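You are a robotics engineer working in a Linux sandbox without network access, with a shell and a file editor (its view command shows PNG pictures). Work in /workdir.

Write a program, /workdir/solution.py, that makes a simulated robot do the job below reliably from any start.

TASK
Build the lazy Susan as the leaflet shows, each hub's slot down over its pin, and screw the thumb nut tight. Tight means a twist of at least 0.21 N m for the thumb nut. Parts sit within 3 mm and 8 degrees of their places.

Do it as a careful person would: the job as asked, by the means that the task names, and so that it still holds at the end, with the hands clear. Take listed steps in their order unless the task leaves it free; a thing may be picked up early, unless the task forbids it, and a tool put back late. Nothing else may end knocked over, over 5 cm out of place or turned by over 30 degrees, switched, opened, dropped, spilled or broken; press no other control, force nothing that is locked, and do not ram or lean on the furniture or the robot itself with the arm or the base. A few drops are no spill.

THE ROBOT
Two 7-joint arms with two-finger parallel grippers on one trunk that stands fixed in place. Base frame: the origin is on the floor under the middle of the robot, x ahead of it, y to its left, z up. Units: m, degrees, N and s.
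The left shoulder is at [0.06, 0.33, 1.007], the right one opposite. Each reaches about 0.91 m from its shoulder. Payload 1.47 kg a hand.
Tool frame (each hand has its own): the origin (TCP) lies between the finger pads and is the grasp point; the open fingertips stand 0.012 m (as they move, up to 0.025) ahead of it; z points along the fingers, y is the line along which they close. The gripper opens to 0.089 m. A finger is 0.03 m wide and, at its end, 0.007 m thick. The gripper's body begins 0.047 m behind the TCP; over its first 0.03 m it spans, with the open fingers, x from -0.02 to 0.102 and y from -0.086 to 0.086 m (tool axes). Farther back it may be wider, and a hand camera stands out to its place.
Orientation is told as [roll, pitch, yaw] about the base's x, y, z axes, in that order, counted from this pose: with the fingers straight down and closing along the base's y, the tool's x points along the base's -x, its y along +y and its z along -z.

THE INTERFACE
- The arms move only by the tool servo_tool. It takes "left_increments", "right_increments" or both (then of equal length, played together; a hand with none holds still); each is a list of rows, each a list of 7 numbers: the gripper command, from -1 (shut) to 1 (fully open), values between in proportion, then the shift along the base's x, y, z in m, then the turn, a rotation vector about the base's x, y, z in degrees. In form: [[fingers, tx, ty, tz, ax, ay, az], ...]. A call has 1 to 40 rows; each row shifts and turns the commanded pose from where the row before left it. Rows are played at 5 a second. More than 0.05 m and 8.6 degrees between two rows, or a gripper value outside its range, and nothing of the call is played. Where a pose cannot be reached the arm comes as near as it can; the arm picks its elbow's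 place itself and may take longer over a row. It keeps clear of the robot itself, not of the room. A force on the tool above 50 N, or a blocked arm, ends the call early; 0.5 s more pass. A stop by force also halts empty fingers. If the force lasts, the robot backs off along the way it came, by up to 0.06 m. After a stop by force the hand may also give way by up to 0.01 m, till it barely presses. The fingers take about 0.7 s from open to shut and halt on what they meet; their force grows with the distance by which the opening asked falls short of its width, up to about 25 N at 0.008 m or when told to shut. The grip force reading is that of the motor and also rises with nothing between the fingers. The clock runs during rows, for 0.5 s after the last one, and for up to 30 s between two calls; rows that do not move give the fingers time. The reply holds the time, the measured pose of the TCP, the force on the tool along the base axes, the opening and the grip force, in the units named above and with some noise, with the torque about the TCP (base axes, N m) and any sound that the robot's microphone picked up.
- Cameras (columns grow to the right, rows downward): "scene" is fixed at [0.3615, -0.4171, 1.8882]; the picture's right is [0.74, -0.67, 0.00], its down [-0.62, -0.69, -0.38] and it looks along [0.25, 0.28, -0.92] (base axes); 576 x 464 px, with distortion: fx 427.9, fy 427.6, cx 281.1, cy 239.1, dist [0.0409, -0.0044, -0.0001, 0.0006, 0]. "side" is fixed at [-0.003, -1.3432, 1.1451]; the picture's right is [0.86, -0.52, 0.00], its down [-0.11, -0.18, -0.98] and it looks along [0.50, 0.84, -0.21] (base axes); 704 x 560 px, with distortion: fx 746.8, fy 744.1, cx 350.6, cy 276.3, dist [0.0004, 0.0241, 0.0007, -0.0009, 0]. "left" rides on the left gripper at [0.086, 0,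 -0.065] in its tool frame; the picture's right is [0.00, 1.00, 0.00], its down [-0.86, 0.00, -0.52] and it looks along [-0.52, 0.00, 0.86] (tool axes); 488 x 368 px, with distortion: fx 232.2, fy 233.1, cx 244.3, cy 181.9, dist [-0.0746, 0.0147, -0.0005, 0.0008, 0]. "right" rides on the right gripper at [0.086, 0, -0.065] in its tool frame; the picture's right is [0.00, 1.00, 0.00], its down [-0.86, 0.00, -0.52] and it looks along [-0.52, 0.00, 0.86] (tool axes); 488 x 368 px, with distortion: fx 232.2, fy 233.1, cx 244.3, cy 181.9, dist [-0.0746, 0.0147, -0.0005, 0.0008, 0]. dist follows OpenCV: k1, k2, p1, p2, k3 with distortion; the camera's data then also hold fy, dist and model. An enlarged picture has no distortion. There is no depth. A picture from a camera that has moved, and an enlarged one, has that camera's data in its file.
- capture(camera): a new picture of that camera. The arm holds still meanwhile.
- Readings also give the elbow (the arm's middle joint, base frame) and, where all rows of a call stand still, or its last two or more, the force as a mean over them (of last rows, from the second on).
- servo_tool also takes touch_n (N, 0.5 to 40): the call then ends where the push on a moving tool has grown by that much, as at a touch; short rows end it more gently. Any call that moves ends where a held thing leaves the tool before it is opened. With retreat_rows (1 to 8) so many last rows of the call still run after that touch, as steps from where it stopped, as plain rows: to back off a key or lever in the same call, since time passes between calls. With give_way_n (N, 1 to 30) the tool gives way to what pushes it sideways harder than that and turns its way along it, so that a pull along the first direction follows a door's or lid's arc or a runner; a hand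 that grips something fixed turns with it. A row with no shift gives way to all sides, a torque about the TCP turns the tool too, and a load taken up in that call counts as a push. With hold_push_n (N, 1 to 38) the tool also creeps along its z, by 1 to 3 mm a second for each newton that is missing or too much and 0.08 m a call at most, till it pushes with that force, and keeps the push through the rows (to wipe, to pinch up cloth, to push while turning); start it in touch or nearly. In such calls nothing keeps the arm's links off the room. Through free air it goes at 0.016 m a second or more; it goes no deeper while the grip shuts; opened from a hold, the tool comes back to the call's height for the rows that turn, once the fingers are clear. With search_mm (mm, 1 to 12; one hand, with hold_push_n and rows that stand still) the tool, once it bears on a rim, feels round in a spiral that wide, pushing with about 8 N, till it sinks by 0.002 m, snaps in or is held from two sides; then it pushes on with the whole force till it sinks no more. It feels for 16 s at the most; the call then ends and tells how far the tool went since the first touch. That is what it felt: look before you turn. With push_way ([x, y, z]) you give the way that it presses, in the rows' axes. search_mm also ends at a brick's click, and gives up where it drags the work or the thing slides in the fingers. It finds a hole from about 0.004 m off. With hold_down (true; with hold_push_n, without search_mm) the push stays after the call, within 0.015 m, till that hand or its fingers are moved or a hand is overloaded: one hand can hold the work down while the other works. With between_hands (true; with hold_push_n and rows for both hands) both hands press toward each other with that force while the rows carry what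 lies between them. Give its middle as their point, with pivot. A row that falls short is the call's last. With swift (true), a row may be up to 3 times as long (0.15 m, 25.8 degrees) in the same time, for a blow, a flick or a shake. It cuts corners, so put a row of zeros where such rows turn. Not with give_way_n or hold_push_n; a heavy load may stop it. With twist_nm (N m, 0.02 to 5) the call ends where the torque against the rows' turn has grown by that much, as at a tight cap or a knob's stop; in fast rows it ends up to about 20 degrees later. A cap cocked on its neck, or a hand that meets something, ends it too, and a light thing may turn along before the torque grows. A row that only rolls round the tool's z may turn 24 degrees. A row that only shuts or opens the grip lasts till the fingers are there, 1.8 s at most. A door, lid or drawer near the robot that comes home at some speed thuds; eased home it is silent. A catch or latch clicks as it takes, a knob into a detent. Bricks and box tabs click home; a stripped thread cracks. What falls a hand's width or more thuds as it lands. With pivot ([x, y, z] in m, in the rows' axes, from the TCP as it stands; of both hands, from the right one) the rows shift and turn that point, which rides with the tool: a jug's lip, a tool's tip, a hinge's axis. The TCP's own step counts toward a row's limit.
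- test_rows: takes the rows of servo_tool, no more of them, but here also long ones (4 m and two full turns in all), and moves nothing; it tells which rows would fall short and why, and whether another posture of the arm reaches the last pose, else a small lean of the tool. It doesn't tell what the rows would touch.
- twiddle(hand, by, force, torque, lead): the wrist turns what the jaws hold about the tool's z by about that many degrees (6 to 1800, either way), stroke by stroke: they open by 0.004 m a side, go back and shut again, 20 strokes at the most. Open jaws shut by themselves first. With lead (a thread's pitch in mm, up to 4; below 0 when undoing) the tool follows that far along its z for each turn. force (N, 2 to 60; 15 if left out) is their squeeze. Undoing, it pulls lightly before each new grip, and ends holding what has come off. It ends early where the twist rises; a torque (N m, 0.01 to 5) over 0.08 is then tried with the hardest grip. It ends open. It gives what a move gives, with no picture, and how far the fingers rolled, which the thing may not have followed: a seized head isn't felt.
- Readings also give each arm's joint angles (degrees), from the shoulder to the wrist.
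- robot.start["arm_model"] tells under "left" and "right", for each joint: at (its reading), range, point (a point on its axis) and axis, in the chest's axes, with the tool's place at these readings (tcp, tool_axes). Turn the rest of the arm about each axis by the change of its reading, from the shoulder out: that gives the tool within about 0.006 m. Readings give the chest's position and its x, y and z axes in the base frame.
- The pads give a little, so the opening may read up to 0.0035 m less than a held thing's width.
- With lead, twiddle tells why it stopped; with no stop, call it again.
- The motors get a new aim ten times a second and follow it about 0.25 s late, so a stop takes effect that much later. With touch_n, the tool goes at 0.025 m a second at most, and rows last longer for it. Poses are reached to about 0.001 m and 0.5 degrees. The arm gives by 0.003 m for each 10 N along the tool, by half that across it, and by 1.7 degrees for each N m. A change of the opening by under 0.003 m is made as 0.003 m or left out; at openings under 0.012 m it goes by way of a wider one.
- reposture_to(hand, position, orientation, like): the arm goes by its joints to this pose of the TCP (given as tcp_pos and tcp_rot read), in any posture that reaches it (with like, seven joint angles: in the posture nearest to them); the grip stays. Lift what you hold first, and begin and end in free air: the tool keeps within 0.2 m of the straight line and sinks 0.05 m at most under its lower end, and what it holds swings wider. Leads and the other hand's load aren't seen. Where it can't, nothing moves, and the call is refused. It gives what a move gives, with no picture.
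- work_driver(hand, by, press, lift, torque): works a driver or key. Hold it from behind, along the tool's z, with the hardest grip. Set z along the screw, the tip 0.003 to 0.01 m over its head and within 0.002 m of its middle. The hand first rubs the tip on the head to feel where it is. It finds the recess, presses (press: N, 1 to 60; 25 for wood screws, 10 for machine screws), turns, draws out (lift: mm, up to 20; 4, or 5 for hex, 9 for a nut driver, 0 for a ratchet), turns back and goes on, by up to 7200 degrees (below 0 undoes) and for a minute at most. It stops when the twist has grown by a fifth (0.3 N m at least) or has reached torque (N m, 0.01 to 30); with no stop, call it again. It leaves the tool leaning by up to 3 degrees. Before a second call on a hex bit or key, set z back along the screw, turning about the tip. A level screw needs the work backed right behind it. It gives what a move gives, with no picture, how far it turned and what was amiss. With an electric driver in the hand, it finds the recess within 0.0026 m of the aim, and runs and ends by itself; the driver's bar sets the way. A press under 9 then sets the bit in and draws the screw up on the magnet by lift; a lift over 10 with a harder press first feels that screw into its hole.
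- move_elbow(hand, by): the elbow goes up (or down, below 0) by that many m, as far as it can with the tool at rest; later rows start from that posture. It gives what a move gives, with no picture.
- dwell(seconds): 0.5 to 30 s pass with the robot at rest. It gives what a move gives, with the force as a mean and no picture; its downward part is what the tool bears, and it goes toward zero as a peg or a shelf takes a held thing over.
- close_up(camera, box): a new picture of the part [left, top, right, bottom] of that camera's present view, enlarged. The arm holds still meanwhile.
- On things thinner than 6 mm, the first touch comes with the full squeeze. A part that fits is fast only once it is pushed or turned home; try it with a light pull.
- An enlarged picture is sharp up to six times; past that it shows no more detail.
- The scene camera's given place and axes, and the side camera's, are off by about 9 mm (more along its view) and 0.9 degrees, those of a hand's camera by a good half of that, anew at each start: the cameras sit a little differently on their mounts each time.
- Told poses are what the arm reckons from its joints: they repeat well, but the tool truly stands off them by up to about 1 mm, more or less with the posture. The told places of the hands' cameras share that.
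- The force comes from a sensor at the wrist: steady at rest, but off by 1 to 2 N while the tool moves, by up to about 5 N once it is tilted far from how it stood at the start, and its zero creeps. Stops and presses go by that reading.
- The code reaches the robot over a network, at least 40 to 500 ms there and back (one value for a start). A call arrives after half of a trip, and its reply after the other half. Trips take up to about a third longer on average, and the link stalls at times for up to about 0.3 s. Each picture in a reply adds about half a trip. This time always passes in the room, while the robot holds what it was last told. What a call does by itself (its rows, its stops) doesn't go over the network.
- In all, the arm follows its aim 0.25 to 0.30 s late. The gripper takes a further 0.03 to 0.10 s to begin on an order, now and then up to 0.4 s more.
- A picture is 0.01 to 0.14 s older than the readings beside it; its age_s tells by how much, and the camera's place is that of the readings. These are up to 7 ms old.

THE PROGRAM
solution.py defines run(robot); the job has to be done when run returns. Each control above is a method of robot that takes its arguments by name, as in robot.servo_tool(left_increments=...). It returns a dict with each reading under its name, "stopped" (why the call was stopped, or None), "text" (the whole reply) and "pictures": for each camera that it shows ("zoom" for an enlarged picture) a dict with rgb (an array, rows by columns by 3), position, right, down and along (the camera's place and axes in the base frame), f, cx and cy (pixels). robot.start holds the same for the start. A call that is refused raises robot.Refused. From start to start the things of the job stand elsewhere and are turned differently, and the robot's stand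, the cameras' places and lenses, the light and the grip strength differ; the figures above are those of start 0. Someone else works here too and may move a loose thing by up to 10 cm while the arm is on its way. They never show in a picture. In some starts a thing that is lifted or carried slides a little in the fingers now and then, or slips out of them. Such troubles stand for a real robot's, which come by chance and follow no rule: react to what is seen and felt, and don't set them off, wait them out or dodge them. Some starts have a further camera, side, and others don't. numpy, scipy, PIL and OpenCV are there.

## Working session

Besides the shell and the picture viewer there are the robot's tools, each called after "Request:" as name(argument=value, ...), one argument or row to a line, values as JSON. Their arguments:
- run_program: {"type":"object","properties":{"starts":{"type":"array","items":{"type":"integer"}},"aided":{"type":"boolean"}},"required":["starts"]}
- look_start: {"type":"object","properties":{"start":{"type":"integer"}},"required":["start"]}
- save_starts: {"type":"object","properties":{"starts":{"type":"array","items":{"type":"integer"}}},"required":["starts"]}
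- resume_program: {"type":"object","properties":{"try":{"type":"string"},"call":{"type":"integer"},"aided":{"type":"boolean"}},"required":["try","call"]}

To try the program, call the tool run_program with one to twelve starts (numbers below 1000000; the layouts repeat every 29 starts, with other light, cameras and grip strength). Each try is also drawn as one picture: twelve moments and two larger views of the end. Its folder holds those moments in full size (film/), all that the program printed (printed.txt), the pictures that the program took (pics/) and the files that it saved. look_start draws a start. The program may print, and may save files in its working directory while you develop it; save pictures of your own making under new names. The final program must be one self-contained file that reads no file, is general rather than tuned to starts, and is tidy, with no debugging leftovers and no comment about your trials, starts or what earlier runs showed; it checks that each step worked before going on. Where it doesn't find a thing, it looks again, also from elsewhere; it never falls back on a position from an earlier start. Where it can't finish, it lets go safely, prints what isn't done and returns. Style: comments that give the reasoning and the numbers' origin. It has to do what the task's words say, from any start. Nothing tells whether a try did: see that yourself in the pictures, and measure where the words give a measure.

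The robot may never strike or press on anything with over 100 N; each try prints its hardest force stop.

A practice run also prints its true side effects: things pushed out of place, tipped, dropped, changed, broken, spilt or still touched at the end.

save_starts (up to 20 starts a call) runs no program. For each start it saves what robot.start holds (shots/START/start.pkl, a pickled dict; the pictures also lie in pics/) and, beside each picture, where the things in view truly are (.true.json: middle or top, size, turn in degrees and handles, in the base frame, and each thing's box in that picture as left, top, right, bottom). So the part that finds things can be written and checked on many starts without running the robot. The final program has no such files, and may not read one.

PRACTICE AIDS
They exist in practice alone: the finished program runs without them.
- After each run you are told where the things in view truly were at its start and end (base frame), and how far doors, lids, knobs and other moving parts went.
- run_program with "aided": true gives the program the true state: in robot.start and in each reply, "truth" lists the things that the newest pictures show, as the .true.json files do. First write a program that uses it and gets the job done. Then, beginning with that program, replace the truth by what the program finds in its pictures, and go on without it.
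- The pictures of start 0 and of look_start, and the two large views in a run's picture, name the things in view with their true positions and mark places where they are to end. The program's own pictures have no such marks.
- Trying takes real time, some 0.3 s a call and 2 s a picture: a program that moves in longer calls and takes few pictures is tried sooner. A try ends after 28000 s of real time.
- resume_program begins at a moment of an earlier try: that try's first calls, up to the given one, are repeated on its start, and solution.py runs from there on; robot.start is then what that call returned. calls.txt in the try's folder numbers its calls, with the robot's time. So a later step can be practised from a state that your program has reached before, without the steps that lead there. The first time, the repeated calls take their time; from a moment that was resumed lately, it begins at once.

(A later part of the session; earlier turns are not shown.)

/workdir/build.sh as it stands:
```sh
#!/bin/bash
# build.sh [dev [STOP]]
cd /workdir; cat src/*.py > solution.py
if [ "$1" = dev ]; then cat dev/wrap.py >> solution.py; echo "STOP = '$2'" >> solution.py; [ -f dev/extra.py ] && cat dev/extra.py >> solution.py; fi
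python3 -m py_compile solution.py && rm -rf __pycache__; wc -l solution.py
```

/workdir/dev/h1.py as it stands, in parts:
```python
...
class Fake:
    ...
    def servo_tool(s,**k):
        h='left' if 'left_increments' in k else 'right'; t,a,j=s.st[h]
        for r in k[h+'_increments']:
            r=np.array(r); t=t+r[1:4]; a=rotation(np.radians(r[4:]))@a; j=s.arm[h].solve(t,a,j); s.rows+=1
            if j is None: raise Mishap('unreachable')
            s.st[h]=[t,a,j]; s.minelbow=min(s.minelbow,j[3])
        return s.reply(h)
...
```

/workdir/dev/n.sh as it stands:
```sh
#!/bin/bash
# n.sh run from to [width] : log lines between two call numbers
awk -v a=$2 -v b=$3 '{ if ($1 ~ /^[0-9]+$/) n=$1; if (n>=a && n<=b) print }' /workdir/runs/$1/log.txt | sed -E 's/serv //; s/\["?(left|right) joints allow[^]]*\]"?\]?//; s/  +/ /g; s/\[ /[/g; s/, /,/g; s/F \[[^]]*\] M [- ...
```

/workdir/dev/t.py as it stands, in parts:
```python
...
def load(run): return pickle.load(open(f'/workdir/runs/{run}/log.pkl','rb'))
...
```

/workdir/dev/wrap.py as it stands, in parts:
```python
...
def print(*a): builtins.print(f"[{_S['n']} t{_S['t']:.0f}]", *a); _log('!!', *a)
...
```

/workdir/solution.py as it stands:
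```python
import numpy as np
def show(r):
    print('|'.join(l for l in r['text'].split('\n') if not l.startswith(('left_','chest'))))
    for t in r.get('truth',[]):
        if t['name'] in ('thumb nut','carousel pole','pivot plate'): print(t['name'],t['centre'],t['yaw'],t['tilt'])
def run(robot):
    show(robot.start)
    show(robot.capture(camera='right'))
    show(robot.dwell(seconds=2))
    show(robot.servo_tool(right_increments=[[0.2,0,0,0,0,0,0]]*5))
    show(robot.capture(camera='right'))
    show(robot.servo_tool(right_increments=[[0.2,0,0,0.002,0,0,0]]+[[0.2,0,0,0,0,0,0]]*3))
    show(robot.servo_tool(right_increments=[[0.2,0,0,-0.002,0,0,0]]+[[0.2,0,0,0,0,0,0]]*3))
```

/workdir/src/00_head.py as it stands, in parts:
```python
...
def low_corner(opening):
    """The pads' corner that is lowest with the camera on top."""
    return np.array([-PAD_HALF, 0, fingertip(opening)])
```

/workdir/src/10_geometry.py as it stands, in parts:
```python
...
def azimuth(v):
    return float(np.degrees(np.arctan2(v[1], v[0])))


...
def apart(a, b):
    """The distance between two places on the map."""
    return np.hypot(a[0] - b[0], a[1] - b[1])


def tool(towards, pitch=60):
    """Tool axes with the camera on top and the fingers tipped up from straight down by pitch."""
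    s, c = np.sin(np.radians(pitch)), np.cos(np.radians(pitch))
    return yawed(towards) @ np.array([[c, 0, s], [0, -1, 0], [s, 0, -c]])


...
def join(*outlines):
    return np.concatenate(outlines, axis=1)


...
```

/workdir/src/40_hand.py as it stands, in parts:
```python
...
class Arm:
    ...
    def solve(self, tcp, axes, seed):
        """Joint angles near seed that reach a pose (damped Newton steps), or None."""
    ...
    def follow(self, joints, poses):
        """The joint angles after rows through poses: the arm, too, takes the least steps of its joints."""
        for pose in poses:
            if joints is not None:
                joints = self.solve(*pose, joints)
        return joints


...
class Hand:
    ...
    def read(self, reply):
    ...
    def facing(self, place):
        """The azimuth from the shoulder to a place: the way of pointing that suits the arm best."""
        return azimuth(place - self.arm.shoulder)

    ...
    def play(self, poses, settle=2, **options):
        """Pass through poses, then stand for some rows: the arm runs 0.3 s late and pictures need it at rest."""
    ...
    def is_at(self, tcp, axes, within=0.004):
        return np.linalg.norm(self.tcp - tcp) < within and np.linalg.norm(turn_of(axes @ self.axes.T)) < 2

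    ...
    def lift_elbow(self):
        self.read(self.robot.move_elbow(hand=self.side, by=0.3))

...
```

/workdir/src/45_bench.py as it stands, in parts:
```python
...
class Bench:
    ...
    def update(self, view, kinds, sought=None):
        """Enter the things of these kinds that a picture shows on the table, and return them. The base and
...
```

Request:
resume_program(
  try="060_start127",
  call=401,
  aided=true,
)

```text
start 127: the program ran to its end; ended at 762 s after 6 calls; force stops 0; side effects: none; picture: runs/061_start127/film.png
truly, at the start (base frame, m): carousel base middle [0.802, -0.084, 0.761], turned -84.0 degrees; carousel pole middle [0.574, -0.121, 0.759], turned 7.0 degrees; shelf pin middle [0.736, 0.078, 0.757], turned -61.0 degrees; shelf hub middle [0.562, 0.084, 0.751], turned -109.0 degrees; bearing ring middle [0.591, 0.207, 0.744], turned -75.0 degrees; carousel shelf middle [0.772, 0.258, 0.755], turned -92.0 degrees; shelf collar middle [0.559, 0.143, 0.747], turned -90.0 degrees; shelf pin middle [0.666, -0.284, 0.757], turned -109.0 degrees; shelf hub middle [0.655, -0.366, 0.751], turned -87.0 degrees; bearing ring middle [0.558, -0.312, 0.744], turned -99.0 degrees; carousel shelf middle [0.866, -0.373, 0.755], turned -100.0 degrees; shelf collar middle [0.557, -0.474, 0.747], turned -61.0 degrees; pivot plate middle [0.578, 0.389, 0.746], turned -79.0 degrees; thumb nut middle [0.555, -0.578, 0.747], turned -58.0 degrees; pole rest middle [0.574, -0.121, 0.749], turned -83.0 degrees; pin rest middle [0.666, -0.284, 0.748], turned -109.0 degrees
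truly, at the end (base frame, m): carousel base middle [0.802, -0.084, 0.761], turned -84.0 degrees; carousel pole middle [0.802, -0.084, 0.892], turned 96.0 degrees; shelf pin middle [0.803, -0.084, 0.801], turned -84.0 degrees; shelf hub middle [0.802, -0.084, 0.807], turned -84.0 degrees; bearing ring middle [0.802, -0.084, 0.937], turned -100.0 degrees; carousel shelf middle [0.802, -0.083, 0.956], turned -115.0 degrees; shelf collar middle [0.802, -0.084, 0.863], turned -99.0 degrees; shelf pin middle [0.802, -0.084, 0.916], turned -85.0 degrees; shelf hub middle [0.802, -0.084, 0.922], turned -85.0 degrees; bearing ring middle [0.802, -0.084, 0.822], turned -83.0 degrees; carousel shelf middle [0.803, -0.084, 0.841], turned -78.0 degrees; shelf collar middle [0.802, -0.083, 0.978], turned -26.0 degrees; pivot plate middle [0.802, -0.083, 1.013], turned -114.0 degrees; thumb nut middle [0.802, -0.084, 1.034], turned -68.0 degrees; pin rest middle [0.735, 0.076, 0.748], turned -61.0 degrees; pole rest middle [0.574, -0.121, 0.749], turned -83.0 degrees
he tool's z of: [100.0, -280.0]
carousel pole [0.796, -0.082, 0.893] 96.0 3
pivot plate [0.79, -0.08, 1.013] -114.0 3
thumb nut [0.789, -0.08, 1.034] -69.0 3
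taken
carousel pole [0.796, -0.082, 0.893] 96.0 3
pivot plate [0.79, -0.08, 1.013] -114.0 3
thumb nut [0.789, -0.08, 1.034] -69.0 3
time: 756.5|right_tcp_pos: [0.7978, -0.0913, 1.059]|right_tcp_rot: [1.0, 82.5, -130.8]|right_ft_force: [1.3, 0.9, 8.3]|right_mean force: [1.2, 0.9, 8.25]|right_moment: [0.31, -0.04, -0.15]|right_opening: 0.0432|right_grasp_force: 0.2|right_joint angles: [-5.9, 59.3, 14.7, 52.8, -91.5, -42.3, 67.2]|right_elbow: [0.338, -0.345, 1.1129]
carousel pole [0.796, -0.082, 0.893] 96.0 3
pivot plate [0.79, -0.08, 1.013] -114.0 3
thumb nut [0.789, -0.08, 1.034] -69.0 3
time: 759.2|right_tcp_pos: [0.7988, -0.0916, 1.0593]|right_tcp_rot: [-1.7, 82.6, -133.7]|right_ft_force: [-0.7, 0.3, -0.6]|right_mean force: [-0.53, 0.3, -0.2]|right_moment: [0.08, -0.07, -0.12]|right_opening: 0.0532|right_grasp_force: 0.0|right_joint angles: [-5.9, 59.2, 14.8, 53.0, -91.1, -42.1, 67.2]|right_elbow: [0.338, -0.345, 1.1129]|right joints allow a turn about the tool's z of: [100.0, -280.0]
carousel pole [0.802, -0.084, 0.892] 96.0 0
pivot plate [0.802, -0.083, 1.013] -114.0 0
thumb nut [0.802, -0.084, 1.034] -68.0 0
taken
carousel pole [0.802, -0.084, 0.892] 96.0 0
pivot plate [0.802, -0.083, 1.013] -114.0 0
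thumb nut [0.802, -0.084, 1.034] -68.0 0
time: 760.8|right_tcp_pos: [0.7979, -0.0919, 1.0537]|right_tcp_rot: [0.9, 81.9, -130.9]|right_ft_force: [-0.5, 0.2, -0.1]|right_mean force: [-0.67, 0.15, -0.22]|right_moment: [0.04, -0.02, -0.09]|right_opening: 0.0532|right_grasp_force: 0.1|right_joint angles: [-5.8, 59.4, 14.4, 53.0, -91.7, -42.2, 67.3]|right_elbow: [0.3382, -0.3451, 1.1121]|right joints allow a turn about the tool's z of: [100.0, -280.0]
carousel pole [0.802, -0.084, 0.892] 96.0 0
pivot plate [0.802, -0.083, 1.013] -114.0 0
thumb nut [0.802, -0.084, 1.034] -68.0 0
time: 762.3|right_tcp_pos: [0.798, -0.0919, 1.0519]|right_tcp_rot: [0.9, 81.9, -131.0]|right_ft_force: [-0.5, 0.3, -0.1]|right_mean force: [-0.42, 0.18, -0.11]|right_moment: [0.03, -0.02, -0.08]|right_opening: 0.0532|right_grasp_force: 0.0|right_joint angles: [-5.9, 59.5, 14.6, 53.4, -91.4, -42.2, 66.7]|right_elbow: [0.3379, -0.3462, 1.1121]|right joints allow a turn about the tool's z of: [100.0, -280.0]
carousel pole [0.802, -0.084, 0.892] 96.0 0
pivot plate [0.802, -0.083, 1.013] -114.0 0
thumb nut [0.802, -0.084, 1.034] -68.0 0
```

```bash
cd /workdir; cat > dev/extra.py <<'E'
_run0 = _run
def _run(robot):
    for k, v in ARM.items(): robot.start.setdefault(k, v)
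    robot.start.update({k: v for k, v in robot.dwell(seconds=0.5).items() if k.startswith(('left_', 'right_'))})
    job = Job(robot); hand = job.right
    hand.order = 0.06; hand.play([], 4)
    robot.servo_tool(right_increments=[[0.3, 0, 0, 0.02, 0, 0, 0], [0.3, 0, 0, 0.005, 0, 0, 0], [0.3, 0, 0, 0, 0, 0, 0]]); hand.play([], 2)
    for place in ([0.802, -0.084, 1.05],):
      place = np.array(place)
      for pitch, turn in ((82, 8), (82, 3), (90, 8)):
        point = np.array([-0.015, 0, 0.012]) - tool(0, pitch).T @ (0.008 * UP)
        def pose(a): return place - tool(a, pitch) @ point, tool(a, pitch)
        def slow(a):
            for _ in range(3):
                b = azimuth(hand.axes[:, 2])
                hand.play([pose(x) for x in np.linspace(b, a, int(abs(a - b) / 2.5) + 2)[1:]], 2)
                if hand.is_at(*pose(a), 0.0015): break
        hand.go(place, tool(azimuth(hand.axes[:, 2]), pitch), point, 0.01)
        out = []
        for a0, a1 in ((-12, 18), (-12, 26), (-12, 33), (-12, 48), (48, 18), (48, 10), (48, 3), (48, -12)):
            slow(a0)
            hand.play([pose(x) for x in np.linspace(a0, a1, int(abs(a1 - a0) / turn) + 2)[1:]], 2)
            out.append(f'{a0}>{a1}: {((hand.at(point) - place) * 1e3).round(1)} {np.round(hand.joints).astype(int)}'.replace('  ', ' '))
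        builtins.print(pitch, turn, *out, sep='\n')
E
tail -2 dev/extra.basemoved >> dev/extra.py; ./build.sh dev ""
```

```text
2176 solution.py
```

Request:
resume_program(
  try="060_start127",
  call=401,
  aided=true,
)

```text
start 127: the program ran to its end; ended at 920 s after 55 calls; force stops 0; side effects: none; picture: runs/062_start127/film.png
truly, at the start (base frame, m): carousel base middle [0.802, -0.084, 0.761], turned -84.0 degrees; carousel pole middle [0.574, -0.121, 0.759], turned 7.0 degrees; shelf pin middle [0.736, 0.078, 0.757], turned -61.0 degrees; shelf hub middle [0.562, 0.084, 0.751], turned -109.0 degrees; bearing ring middle [0.591, 0.207, 0.744], turned -75.0 degrees; carousel shelf middle [0.772, 0.258, 0.755], turned -92.0 degrees; shelf collar middle [0.559, 0.143, 0.747], turned -90.0 degrees; shelf pin middle [0.666, -0.284, 0.757], turned -109.0 degrees; shelf hub middle [0.655, -0.366, 0.751], turned -87.0 degrees; bearing ring middle [0.558, -0.312, 0.744], turned -99.0 degrees; carousel shelf middle [0.866, -0.373, 0.755], turned -100.0 degrees; shelf collar middle [0.557, -0.474, 0.747], turned -61.0 degrees; pivot plate middle [0.578, 0.389, 0.746], turned -79.0 degrees; thumb nut middle [0.555, -0.578, 0.747], turned -58.0 degrees; pole rest middle [0.574, -0.121, 0.749], turned -83.0 degrees; pin rest middle [0.666, -0.284, 0.748], turned -109.0 degrees
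truly, at the end (base frame, m): carousel base middle [0.802, -0.084, 0.761], turned -84.0 degrees; carousel pole middle [0.802, -0.084, 0.892], turned 96.0 degrees; carousel shelf middle [0.802, -0.084, 0.956], turned -115.0 degrees; shelf collar middle [0.802, -0.083, 0.863], turned -99.0 degrees; carousel shelf middle [0.802, -0.083, 0.841], turned -78.0 degrees; shelf collar middle [0.802, -0.084, 0.978], turned -25.0 degrees; pivot plate middle [0.802, -0.084, 1.013], turned -114.0 degrees; thumb nut middle [0.802, -0.084, 1.034], turned -69.0 degrees; pin rest middle [0.735, 0.076, 0.748], turned -61.0 degrees; pole rest middle [0.574, -0.121, 0.749], turned -83.0 degrees; pin rest middle [0.666, -0.285, 0.748], turned -109.0 degrees; carousel leaflet middle [1.059, 0.168, 0.873], turned -96.0 degrees
82
8
-12>18: [0.6 0.1 0.6] [ 75 83 -95 92 154 38 -72]
-12>26: [-0.2 0.1 0.2] [ 12 37  1 95 -22 -36 16]
-12>33: [-0.4 0.7 0.4] [ 0 40 10 89 -43 -35 27]
-12>48: [-0.4 0.1 -0.1] [ -6 57 14 53 -94 -42 71]
48>18: [ 0.7 -0.9 -0.2] [ 21 36 -4 97 -1 -35  3]
48>10: [-0.7 -0.2 -1.1] [ 29 37 -6 95 23 -35 -13]
48>3: [-0.5 0.5 -0. ] [ -33  78  93  96 -157  60  84]
48>-12: [-0.5 0.3 -0.8] [ 43 59 -17 49 98 -42 -74]
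82
3
-12>18: [-0.9 -0.2 -1.1] [ 19 36 -1 98  2 -35 -1]
-12>26: [-0.4 -0.5 0.2] [ 10 37  3 95 -24 -36 16]
-12>33: [ 0.1 -0.2 -0.4] [ -4 41 18 90 -40 -34 19]
-12>48: [-0.5 -0.3 -0.3] [ -8 58 21 52 -99 -40 72]
48>18: [-0.1 -1.4 0.1] [ 17 36  3 97  3 -36 -4]
48>10: [ 0. -0.1 -0.5] [ 28 37 -4 94 25 -35 -16]
48>3: [-0.6 0.7 -0.5] [ 39 41 -14 89 44 -34 -25]
48>-12: [-0.1 0.7 0.3] [ 43 59 -15 48 97 -42 -74]
90
8
-12>18: [ 0.7 0.5 -0.7] [ 29 42 -17 96 -2 -47 12]
-12>26: [-0.  0.2 0.1] [ 25 44 -18 93 -18 -49 25]
-12>33: [ 0.4 -0.6 0. ] [ 22 47 -22 86 -32 -53 39]
-12>48: [-0.2 0.3 0. ] [ 61 83 -93 95 172 82 -88]
48>18: [ 0.2 -0.3 0.1] [ 76 77 -89 93 170 35 -93]
48>10: [ 0.3 -0.3 0.4] [ 75  71 -83  86 173  19 -104]
48>3: [ 0.4 -0.5 0. ] [ 73  76 -86  78 175  7 -100]
48>-12: [ 0.5 0.2 -0. ] [ 60 79 -82 48 169 -25 -93]
calls 55 time 920 cpu 1
```

```bash
cd /workdir; head -c 1500 runs/061_start127/printed.txt; echo; grep -E "serv|move" runs/062_start127/log.txt | sed -E 's/F \[[^]]*\] M [-0-9.]+ //; s/  +/ /g' | cut -c1-170 | head -24;  cat runs/062_start127/calls.txt | sed -n 400,428p | tr '\n' ';'; ls runs/061_start127/pics
```

```text
time: 753.7|right_tcp_pos: [0.7978, -0.0914, 1.059]|right_tcp_rot: [1.0, 82.5, -130.8]|right_ft_force: [1.3, 0.9, 8.2]|right_mean force: [0.55, 1.0, 7.44]|right_moment: [0.32, -0.04, -0.16]|right_opening: 0.0432|right_grasp_force: 0.0|right_joint angles: [-5.9, 59.3, 14.7, 52.8, -91.5, -42.3, 67.2]|right_elbow: [0.338, -0.345, 1.1129]|right joints allow a turn about the tool's z of: [100.0, -280.0]
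carousel pole [0.796, -0.082, 0.893] 96.0 3
pivot plate [0.79, -0.08, 1.013] -114.0 3
thumb nut [0.789, -0.08, 1.034] -69.0 3
taken
carousel pole [0.796, -0.082, 0.893] 96.0 3
pivot plate [0.79, -0.08, 1.013] -114.0 3
thumb nut [0.789, -0.08, 1.034] -69.0 3
time: 756.5|right_tcp_pos: [0.7978, -0.0913, 1.059]|right_tcp_rot: [1.0, 82.5, -130.8]|right_ft_force: [1.3, 0.9, 8.3]|right_mean force: [1.2, 0.9, 8.25]|right_moment: [0.31, -0.04, -0.15]|right_opening: 0.0432|right_grasp_force: 0.2|right_joint angles: [-5.9, 59.3, 14.7, 52.8, -91.5, -42.3, 67.2]|right_elbow: [0.338, -0.345, 1.1129]
carousel pole [0.796, -0.082, 0.893] 96.0 3
pivot plate [0.79, -0.08, 1.013] -114.0 3
thumb nut [0.789, -0.08, 1.034] -69.0 3
time: 759.2|right_tcp_pos: [0.7988, -0.0916, 1.0593]|right_tcp_rot: [-1.7, 82.6, -133.7]|right_ft_force: [-0.7, 0.3, -0.6]|right_mean force: [-0.53, 0.3, -0.2]|right_moment: [0.08, -0.07, -0.12]|right_opening: 0.0532|right_grasp_force: 0.0|right_joint angles: [-5.9, 59.2, 14.8, 53.0, -91.1, -42.1, 67.2]|right_elbow: [0.338, -0.345, 1.1129]|right joints allow a turn about the 
2 t757 serv r 4 [ 0.7988 -0.0915 1.0594] az48 o 0.0604 [ -6 59 15 53 -91 -42 67] 
3 t759 serv r 3 [ 0.7977 -0.0923 1.077 ] az48 o 0.0572 [ -4 60 11 47 -96 -44 76] 
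4 t760 serv r 2 [ 0.7977 -0.0922 1.0768] az48 o 0.0604 [ -4 60 11 47 -96 -44 76] 
5 t761 serv r 3 [ 0.7959 -0.091 1.0749] az48 o 0.0604 [ -5 58 12 49 -95 -43 74] 
6 t767 serv r 27 [ 0.7916 -0.0822 1.0738] az-12 o 0.0604 [ 47 61 -28 48 110 -38 -77] 
7 t769 serv r 6 [ 0.7932 -0.087 1.0751] az18 o 0.0604 [ 75 83 -95 92 154 38 -72] 
8 t773 serv r 15 [ 0.7924 -0.0819 1.0744] az-12 o 0.0604 [ 74 84 -88 85 70 7 14] 
9 t775 serv r 7 [ 0.7929 -0.088 1.0747] az25 o 0.0604 [ 12 37 1 95 -22 -36 16] 
10 t779 serv r 17 [ 0.7924 -0.0824 1.0741] az-12 o 0.0604 [ 47 60 -27 49 107 -38 -75] 
11 t782 serv r 8 [ 0.7935 -0.0887 1.0749] az33 o 0.0604 [ 0 40 10 89 -43 -35 27] 
12 t786 serv r 20 [ 0.7932 -0.0827 1.074 ] az-12 o 0.0604 [ 47 60 -27 50 107 -38 -75] 
13 t789 serv r 10 [ 0.7951 -0.0912 1.0744] az48 o 0.0604 [ -6 57 14 53 -94 -42 71] 
14 t790 serv r 3 [ 0.7951 -0.0914 1.0748] az48 o 0.0604 [ -6 57 14 53 -94 -42 71] 
15 t792 serv r 6 [ 0.7934 -0.0878 1.0743] az18 o 0.0604 [ 21 36 -4 97 -1 -35 3] 
16 t796 serv r 14 [ 0.7957 -0.0908 1.0751] az48 o 0.0604 [ -9 59 23 52 -102 -38 72] 
17 t798 serv r 7 [ 0.7917 -0.0859 1.0734] az10 o 0.0604 [ 29 37 -6 95 23 -35 -13] 
18 t802 serv r 18 [ 0.7956 -0.0909 1.075 ] az48 o 0.0604 [ -11 59 28 52 -106 -37 73] 
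19 t805 serv r 8 [ 0.7917 -0.0842 1.0745] az3 o 0.0604 [ -33 78 93 96 -157 60 84] 
20 t809 serv r 20 [ 0.7964 -0.0916 1.075 ] az48 o 0.0604 [-38 84 88 84 -72 6 -12] 
21 t812 serv r 10 [ 0.7919 -0.0817 1.0737] az-12 o 0.0604 [ 43 59 -17 49 98 -42 -74] 
22 t814 serv r 3 [ 0.7929 -0.0821 1.0752] az-12 o 0.0604 [ 42 60 -16 47 100 -42 -76] 
23 t815 serv r 3 [ 0.7923 -0.0825 1.0751] az-12 o 0.0604 [ 43 59 -17 49 98 -42 -74] 
24 t818 serv r 13 [ 0.7918 -0.0871 1.0735] az18 o 0.0604 [ 19 36 -1 98 2 -35 -1] 
25 t822 serv r 14 [ 0.793 -0.0819 1.0746] az-12 o 0.0604 [ 47 60 -26 50 106 -38 -75] 
400 750.6 s servo_tool;401 753.7 s servo_tool;402 754.8 s dwell;403 757.3 s servo_tool;404 758.6 s servo_tool;405 759.6 s servo_tool;406 760.9 s servo_tool;407 766.9 s servo_tool;408 769.0 s servo_tool;409 772.6 s servo_tool;410 774.8 s servo_tool;411 778.9 s servo_tool;412 781.5 s servo_tool;413 786.1 s servo_tool;414 789.1 s servo_tool;415 790.3 s servo_tool;416 792.2 s servo_tool;417 795.6 s servo_tool;418 797.8 s servo_tool;419 802.1 s servo_tool;420 804.6 s servo_tool;421 809.3 s servo_tool;422 812.3 s servo_tool;423 813.5 s servo_tool;424 814.8 s servo_tool;425 818.0 s servo_tool;426 821.5 s servo_tool;427 825.1 s servo_tool;428 829.4 s servo_tool;454_right.json
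454_right.png
457_right.json
457_right.png
```

```bash
cd /workdir; ./build.sh >/dev/null; python3 - <<'E'
import pickle,numpy as np
exec(open('solution.py').read())
s=pickle.load(open('shots/18/start.pkl','rb'))
arm=Arm(s,'right')
for pitch in (82,):
  for place in ([0.72,-0.076],[0.735,-0.117],[0.77,-0.1],[0.802,-0.084],[0.81,-0.1]):
    place=np.r_[place,1.0265]; point = np.array([-0.015, 0, 0.012]) - tool(0, pitch).T @ (0.008 * UP)
    mid=azimuth(place-arm.shoulder); print(pitch,place,round(apart(place,arm.shoulder),3))
    for way in (1,-1):
        j=ELBOW_UP; o=[]
        for a in np.arange(0,50,5):
            j=arm.solve(place-tool(mid+way*a,pitch)@point,tool(mid+way*a,pitch),j)
            if j is None: break
            o.append(f'{way*a}:{j[2]:.0f}/{j[3]:.0f}/{j[4]:.0f}/{j[5]:.0f}')
        print('  ',*o)
E
for d in runs/060_* runs/055_start11* runs/045_*; do awk '/== screw/{f=1} f' $d/log.txt | grep -E " serv r " | tail -40 | python3 -c "
import sys,re,numpy as np
J=np.array([[int(x) for x in re.findall(r'\[([-\d ]+)\]',l)[-1].split()] for l in sys.stdin if re.findall(r'\[([-\d ]+)\]',l)][:-4])
print('$d',J[:,3].min(),J[:,4].min(),J[:,4].max(),J[:,2].min(),J[:,2].max())"; done
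```

```text
82 [ 0.72   -0.076   1.0265] 0.707
   0:8/117/2/-47 5:10/117/-10/-46 10:13/115/-23/-46 15:15/112/-35/-45 20:18/107/-47/-45 25:20/101/-60/-45 30:22/93/-73/-46 35:22/83/-85/-48 40:20/71/-95/-53 45:18/56/-102/-59
   0:8/117/2/-47 -5:6/116/14/-47 -10:4/114/26/-48 -15:2/110/37/-49 -20:1/105/48/-50 -25:-1/99/58/-52 -30:-2/91/67/-54 -35:-2/82/76/-57 -40:-2/71/83/-61 -45:-1/57/89/-65
82 [ 0.735  -0.117   1.0265] 0.708
   0:7/117/2/-46 5:9/117/-11/-46 10:11/115/-23/-46 15:14/112/-35/-45 20:16/107/-47/-45 25:18/101/-60/-45 30:20/93/-73/-46 35:20/83/-84/-49 40:19/71/-94/-53 45:16/56/-101/-59
   0:7/117/2/-46 -5:5/116/14/-47 -10:3/114/25/-48 -15:1/110/37/-48 -20:-1/105/48/-50 -25:-2/99/58/-51 -30:-3/91/68/-53 -35:-4/82/77/-56 -40:-3/71/84/-60 -45:-3/56/90/-65
82 [ 0.77   -0.1     1.0265] 0.746
   0:7/107/2/-42 5:10/107/-10/-42 10:14/105/-23/-41 15:18/102/-36/-40 20:23/96/-50/-39 25:27/89/-67/-37 30:30/78/-86/-38 35:27/63/-100/-43 40:21/42/-108/-53
   0:7/107/2/-42 -5:3/106/14/-43 -10:0/104/26/-43 -15:-3/100/39/-44 -20:-6/94/51/-44 -25:-9/87/64/-45 -30:-10/77/76/-47 -35:-10/64/87/-51 -40:-7/43/96/-57
82 [ 0.802  -0.084   1.0265] 0.782
   0:7/98/2/-38 5:12/97/-10/-37 10:17/95/-24/-36 15:24/92/-38/-34 20:32/86/-55/-31 25:44/74/-86/-25 30:34/54/-108/-35
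   0:7/98/2/-38 -5:2/96/15/-39 -10:-3/94/28/-38 -15:-8/89/42/-38 -20:-14/82/57/-37 -25:-18/72/75/-37 -30:-18/55/93/-41
82 [ 0.81   -0.1     1.0265] 0.784
   0:7/97/2/-38 5:12/96/-10/-37 10:17/94/-24/-36 15:24/91/-38/-34 20:32/85/-56/-30 25:44/72/-89/-24 30:32/51/-108/-36
   0:7/97/2/-38 -5:1/96/15/-38 -10:-4/93/28/-38 -15:-9/88/42/-37 -20:-15/81/58/-36 -25:-20/70/77/-36 -30:-19/53/96/-40
runs/060_start120 53 -112 85 5 46
runs/060_start121 55 -83 110 -41 -6
runs/060_start122 46 -72 159 -92 -18
runs/060_start123 51 -92 96 -13 6
runs/060_start124 66 -107 75 12 50
runs/060_start125 60 -78 110 -43 -9
runs/060_start126 66 -110 74 14 49
runs/060_start127 55 -130 100 -2 67
runs/060_start128 52 -162 74 20 96
runs/060_start129 64 -107 76 11 49
runs/055_start110 57 -112 76 16 48
runs/055_start112 54 -117 77 16 55
runs/055_start113 62 -76 109 -44 -11
runs/045_start101 53 -83 109 -36 -2
runs/045_start102 66 -79 100 -30 0
runs/045_start103 59 -113 75 17 50
runs/045_start104 62 -82 100 -27 4
runs/045_start105 52 -89 101 -24 12
runs/045_start106 65 -82 93 -28 14
runs/045_start107 63 -80 100 -29 2
runs/045_start108 60 -92 90 -20 23
runs/045_start109 54 135 158 -91 -52
runs/045_start110 56 -82 113 -46 -8
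runs/045_start111 66 -79 100 -31 0
runs/045_start99 54 -114 77 15 51
```

```bash
cd /workdir; python3 - <<'E'
import pickle,numpy as np
exec(open('solution.py').read())
s=pickle.load(open('shots/18/start.pkl','rb'))
arm=Arm(s,'right'); pitch=82
def rng(place,point,q4,q5,step):
    mid=azimuth(place-arm.shoulder); ends=[]
    for way in (1,-1):
        j=ELBOW_UP; e=mid
        for a in np.arange(0,46,step):
            j=arm.solve(place-tool(mid+way*a,pitch)@point,tool(mid+way*a,pitch),j)
            if j is None or j[3]<q4 or abs(j[4])>q5: break
            e=mid+way*a
        ends.append(e)
    return mid,ends
for place in ([0.72,-0.076],[0.77,-0.1],[0.802,-0.084]):
  place=np.r_[place,1.0265]; point = np.array([-0.015, 0, 0.012]) - tool(0, pitch).T @ (0.008 * UP)
  P=lambda a:(place-tool(a,pitch)@point,tool(a,pitch))
  for q4,q5,turn in ((50,180,8),(50,180,4),(65,80,8),(65,80,4),(65,75,5)):
    mid,(a,b)=rng(place,point,q4,q5,2.5 if q5<180 else 5)
    j=arm.follow(ELBOW_UP,[P(x) for x in np.linspace(mid,a,10)]); o=[]; big=0
    for c in range(40):
        for u,v in ((a,b),(b,a)):
            for x in np.linspace(u,v,int(abs(v-u)/turn)+2)[1:]:
                if j is None: break
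                k=arm.solve(*P(x),j)
                if k is not None: big=max(big,np.abs(k-j).max())
                j=k
            if j is not None and c in (0,39): o.append(f'{j[2]:.0f}/{j[3]:.0f}/{j[4]:.0f}')
    print(place[:2],q4,q5,turn,f'range {a-b:.0f} big {big:.0f}',*o)
E
```

```text
[ 0.72  -0.076] 50 180 8 range 90 big 38 7/56/83 22/56/-106 18/56/75 33/55/-116
[ 0.72  -0.076] 50 180 4 range 90 big 30 6/56/84 20/56/-104 20/56/74 35/54/-118
[ 0.72  -0.076] 65 80 8 range 70 big 21 2/77/77 21/88/-79 5/77/76 25/88/-80
[ 0.72  -0.076] 65 80 4 range 70 big 31 2/77/77 21/88/-79 22/76/68 55/88/-100
[ 0.72  -0.076] 65 75 5 range 62 big 14 2/87/70 21/93/-73 7/86/69 28/93/-75
[ 0.77 -0.1 ] 50 180 8 range 70 big 35 -2/63/81 27/63/-99 2/63/79 31/63/-103
[ 0.77 -0.1 ] 50 180 4 range 70 big 32 0/63/80 30/63/-102 8/63/75 38/62/-110
[ 0.77 -0.1 ] 65 80 8 range 58 big 39 -6/76/74 26/83/-75 -44/78/95 -6/81/-65
[ 0.77 -0.1 ] 65 80 4 range 58 big 31 -5/76/74 28/84/-76 -49/77/100 -8/80/-64
[ 0.77 -0.1 ] 65 75 5 range 52 big 27 -6/82/69 25/88/-67 -48/86/83 -7/85/-60
[ 0.802 -0.084] 50 180 8 range 60 big 48 -14/55/90 27/55/-101 -21/55/95 21/55/-95
[ 0.802 -0.084] 50 180 4 range 60 big 32 -12/55/88 30/54/-104 -12/55/88 30/54/-104
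[ 0.802 -0.084] 65 80 8 range 48 big 37 -17/72/75 28/80/-67 -35/73/82 16/77/-65
[ 0.802 -0.084] 65 80 4 range 48 big 29 -16/71/74 32/80/-67 -45/74/87 10/77/-64
[ 0.802 -0.084] 65 75 5 range 48 big 30 -16/72/74 31/80/-67 -42/74/85 12/77/-65
```

```bash
cd /workdir; cat > dev/extra.py <<'E'
_run0 = _run
def _run(robot):
    for k, v in ARM.items(): robot.start.setdefault(k, v)
    robot.start.update({k: v for k, v in robot.dwell(seconds=0.5).items() if k.startswith(('left_', 'right_'))})
    job = Job(robot); hand = job.right
    hand.order = 0.06; hand.play([], 4)
    robot.servo_tool(right_increments=[[0.3, 0, 0, 0.02, 0, 0, 0], [0.3, 0, 0, 0.005, 0, 0, 0], [0.3, 0, 0, 0, 0, 0, 0]]); hand.play([], 2)
    pitch = 82
    for place, half in (([0.802, -0.084, 1.045], (22.5, 25)), ([0.72, -0.076, 1.045], (32.5, 35))):
        place = np.array(place)
        point = np.array([-0.015, 0, 0.012]) - tool(0, pitch).T @ (0.008 * UP)
        def pose(a): return place - tool(a, pitch) @ point, tool(a, pitch)
        mid = hand.facing(place); a0, a1 = mid + half[0], mid - half[1]
        hand.go(place, tool(a0, pitch), point, 0.01)
        out = []
        J = lambda: '/'.join(f'{x:.0f}' for x in hand.joints[2:5]) + f'({np.linalg.norm(hand.at(point) - place) * 1e3:.0f})'
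        for c in range(14):
            o = ''
            if c in (0, 11, 12, 13): hand.lift_elbow(); o = 'L' + J() + ' '
            for a, b in ((a0, a1), (a1, a0)):
                hand.play([pose(x) for x in np.linspace(a, b, int(abs(a1 - a0) / 5) + 2)[1:]], 2); o += J() + ' '
            out.append(o)
        builtins.print(*out, sep='| ')
E
tail -2 dev/extra.basemoved >> dev/extra.py; ./build.sh dev ""
```

```text
2175 solution.py
```

Request:
resume_program(
  try="060_start127",
  call=401,
  aided=true,
)

```text
start 127: the program ran to its end; ended at 972 s after 70 calls; force stops 0; side effects: none; picture: runs/063_start127/film.png
truly, at the start (base frame, m): carousel base middle [0.802, -0.084, 0.761], turned -84.0 degrees; carousel pole middle [0.574, -0.121, 0.759], turned 7.0 degrees; shelf pin middle [0.736, 0.078, 0.757], turned -61.0 degrees; shelf hub middle [0.562, 0.084, 0.751], turned -109.0 degrees; bearing ring middle [0.591, 0.207, 0.744], turned -75.0 degrees; carousel shelf middle [0.772, 0.258, 0.755], turned -92.0 degrees; shelf collar middle [0.559, 0.143, 0.747], turned -90.0 degrees; shelf pin middle [0.666, -0.284, 0.757], turned -109.0 degrees; shelf hub middle [0.655, -0.366, 0.751], turned -87.0 degrees; bearing ring middle [0.558, -0.312, 0.744], turned -99.0 degrees; carousel shelf middle [0.866, -0.373, 0.755], turned -100.0 degrees; shelf collar middle [0.557, -0.474, 0.747], turned -61.0 degrees; pivot plate middle [0.578, 0.389, 0.746], turned -79.0 degrees; thumb nut middle [0.555, -0.578, 0.747], turned -58.0 degrees; pole rest middle [0.574, -0.121, 0.749], turned -83.0 degrees; pin rest middle [0.666, -0.284, 0.748], turned -109.0 degrees
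truly, at the end (base frame, m): carousel base middle [0.802, -0.084, 0.761], turned -84.0 degrees; carousel pole middle [0.802, -0.084, 0.892], turned 96.0 degrees; carousel shelf middle [0.802, -0.083, 0.956], turned -115.0 degrees; shelf collar middle [0.802, -0.084, 0.863], turned -99.0 degrees; carousel shelf middle [0.803, -0.084, 0.841], turned -78.0 degrees; shelf collar middle [0.802, -0.083, 0.978], turned -26.0 degrees; pivot plate middle [0.802, -0.083, 1.013], turned -114.0 degrees; thumb nut middle [0.802, -0.084, 1.034], turned -69.0 degrees; pin rest middle [0.735, 0.076, 0.748], turned -61.0 degrees; pole rest middle [0.574, -0.121, 0.749], turned -83.0 degrees; pin rest middle [0.666, -0.285, 0.748], turned -109.0 degrees
L20/77/-69(0) -40/70/93(1) 20/76/-69(0) | -44/70/96(1) 19/77/-69(1) | -43/71/93(1) 16/76/-69(1) | -43/69/96(1) 19/76/-70(1) | -43/70/95(0) -94/95/159(0) | -44/71/94(1) 16/76/-69(1) | -46/70/97(0) 15/76/-68(0) | -48/71/96(0) -92/95/157(1) | -51/68/104(1) -92/95/158(1) | -50/68/107(1) -92/95/158(1) | -50/70/101(1) -93/95/159(1) | L-12/88/124(2) -73/57/176(2) -62/91/137(0) | L-25/88/127(1) -72/57/176(1) -63/92/138(1) | L-31/89/128(1) -72/56/176(1) -64/92/138(1) 
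L-44/105/120(1) -79/71/170(1) -81/108/138(0) | -72/73/151(1) -88/110/145(1) | -68/74/142(1) -88/110/146(1) | -67/75/139(1) -90/110/147(1) | -66/76/136(0) -91/110/150(1) | -63/76/130(1) -94/111/153(1) | -57/78/121(1) -94/111/155(1) | -56/78/118(0) -95/111/156(0) | -53/79/114(0) -95/111/156(1) | -56/79/117(1) -95/111/155(1) | -56/78/119(1) -95/111/156(1) | L-38/105/118(1) -81/72/174(1) -83/109/139(0) | L-25/105/117(1) -81/71/175(1) -82/109/138(2) | L-43/106/120(1) -80/71/173(1) -81/108/137(1) 
calls 70 time 972 cpu 1
```

```bash
cd /workdir; python3 - <<'E'
import pickle,numpy as np
exec(open('solution.py').read().split('# ================= dev')[0])
s=pickle.load(open('shots/18/start.pkl','rb'))
arm=Arm(s,'right')
for pitch in (60,):
  for place in ([0.72,-0.076],[0.77,-0.1],[0.802,-0.084],[0.815,-0.1]):
    place=np.r_[place,1.0275]; point = low_corner(0.0316) - tool(0).T @ [0.0015, 0, 0.0035]
    mid=azimuth(place-arm.shoulder); print(pitch,place,round(apart(place,arm.shoulder),3))
    for way in (1,-1):
        j=ELBOW_UP; o=[]
        for a in np.arange(0,26,5):
            j=arm.solve(place-tool(mid+way*a,pitch)@point,tool(mid+way*a,pitch),j)
            if j is None: break
            o.append(f'{way*a}:{j[2]:.0f}/{j[3]:.0f}/{j[4]:.0f}/{j[5]:.0f}')
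        print('  ',*o)
E
dev/n.sh 060_start123 118 134 210; dev/n.sh 060_start126 360 372 260
```

```text
60 [ 0.72   -0.076   1.0275] 0.707
   0:2/114/12/-10 5:27/114/5/-9 10:46/113/0/-8 15:57/112/-4/-5 20:65/111/-7/-1 25:70/109/-10/4
   0:2/114/12/-10 -5:-24/113/18/-9 -10:-44/112/24/-7 -15:-57/111/28/-4 -20:-66/109/31/1 -25:-72/107/33/6
60 [ 0.77   -0.1     1.0275] 0.746
   0:-0/104/11/-7 5:19/104/9/-6 10:35/103/7/-4 15:47/102/4/-2 20:55/101/2/2 25:61/99/1/7
   0:-0/104/11/-7 -5:-20/104/14/-6 -10:-37/103/16/-4 -15:-49/102/19/-1 -20:-59/100/21/3 -25:-66/98/23/8
60 [ 0.802  -0.084   1.0275] 0.782
   0:-2/94/13/-3 5:14/94/12/-3 10:27/93/11/-1 15:38/92/10/2 20:46/90/9/6 25:52/88/8/11
   0:-2/94/13/-3 -5:-18/94/14/-2 -10:-32/93/15/-1 -15:-44/92/16/2 -20:-53/90/17/6 -25:-60/88/18/11
60 [ 0.815  -0.1     1.0275] 0.789
   0:-2/92/12/-2 5:13/91/11/-2 10:26/91/11/0 15:37/90/10/3 20:45/88/9/7 25:50/86/8/11
   0:-2/92/12/-2 -5:-18/91/13/-2 -10:-31/91/14/0 -15:-43/89/15/3 -20:-52/88/16/7 -25:-59/85/16/12
118 t257 r 3 [0.6477 -0.1012 0.8094] az-2 o 0.05 [37 46 0 116 48 -47 -15] 
 ~ locate_pin_in_hole (V119) -> ([0.7374 -0.1053 0.802 ] [0.7383 -0.1055 0.8016] R[1.9 90.3 -1.9] 0.909)
== fit the lower hub
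120 t261 l 11 [0.5497 0.3202 0.8902] az-1 o 0.0888 [15 14 -15 159 -4 -54 5] 
121 t264 r 9 [0.4883 -0.3161 0.835 ] az2 o 0.06 [8 28 -7 166 -2 -74 4] 
 ~ map 122 hub(0.570,-0.313;0.98) ring(0.596,-0.383;0.97) collar(0.544,-0.489;0.91) pin(0.675,-0.263;0.77) shelf(0.782,-0.453;0.98)
 ~ locate_lying V123 hub -> ([0.5707 -0.313 0.74 ] 1.000)
 ~ locate_notch V123 -> (-12.798 0.432)
124 t270 r 4 [0.5589 -0.3147 0.8098] az4 o 0.06 [6 35 -8 152 -6 -67 4] 
 ~ locate_lying V125 hub -> ([0.5633 -0.3187 0.74 ] 0.100)
!! fit the lower hub: the hub is not where it was seen
126 t273 r 6 [0.5488 -0.4396 0.8902] az-12 o 0.06 [0 15 -14 157 -4 -52 5] 
127 t276 l 7 [0.5208 0.1407 0.89 ] az-30 o 0.0 [20 12 -6 156 -20 -45 6] 
129 t279 l 7 [0.5495 0.3205 0.8895] az-2 o 0.0 [17 15 -18 159 -5 -54 6] 
130 t282 r 7 [0.5954 -0.2467 0.8806] az-15 o 0.06 [32 26 -3 139 52 -49 -13] 
131 t284 r 6 [0.489 -0.2865 0.8344] az-18 o 0.06 [31 28 0 159 47 -65 6] 
 ~ map 132 hub(0.589,-0.244;0.99) ring(0.596,-0.382;0.97) collar(0.542,-0.489;0.88) pin(0.674,-0.262;0.81) nut(0.581,-0.589;0.75) shelf(0.779,-0.450;0.97)
!! fit the lower hub: the hub is not where it was seen
133 t290 r 6 [0.5953 -0.2462 0.8813] az9 o 0.06 [14 21 -6 149 -1 -50 2] 
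134 t292 r 7 [0.5495 -0.4406 0.8899] az-12 o 0.06 [1 16 -15 157 -4 -52 5] 
360 t663 r 9 [0.5495 -0.4397 0.8898] az-12 o 0.0238 [-3 15 -11 157 -3 -52 4] 
361 t665 l 5 [0.568 0.3995 0.835 ] az8 o 0.0601 [-3 29 -5 152 -1 -61 2] 
 ~ map 362 plate(0.652,0.410;0.99)
 ~ locate_lying V363 plate -> ([0.6527 0.4111 0.74 ] 1.000)
364 t669 l 5 [0.6418 0.41 0.7949] az8 o 0.0698 [-4 42 -4 134 -1 -57 3] 
 ~ locate_lying V365 plate -> ([0.6586 0.4043 0.74 ] 0.063)
!! fit the pivot plate: the plate is not where it was seen
366 t671 l 5 [0.5682 0.4284 0.8346] az-12 o 0.0601 [-22 32 -9 142 -46 -59 8] 
 ~ map 367 plate(0.739,0.441;0.98)
!! fit the pivot plate: the plate is not where it was seen
368 t675 l 8 [0.664 0.3997 0.8347] az29 o 0.0601 [17 40 -8 125 46 -45 -9] 
 ~ map 369 plate(0.739,0.441;0.99)
 ~ locate_lying V370 plate -> ([0.739 0.4419 0.74 ] 1.000)
371 t679 l 5 [0.7276 0.4395 0.7951] az10 o 0.0698 [-7 49 -3 115 -1 -44 2] 
 ~ locate_lying V372 plate -> ([0.7388 0.4413 0.74 ] 1.000)
```

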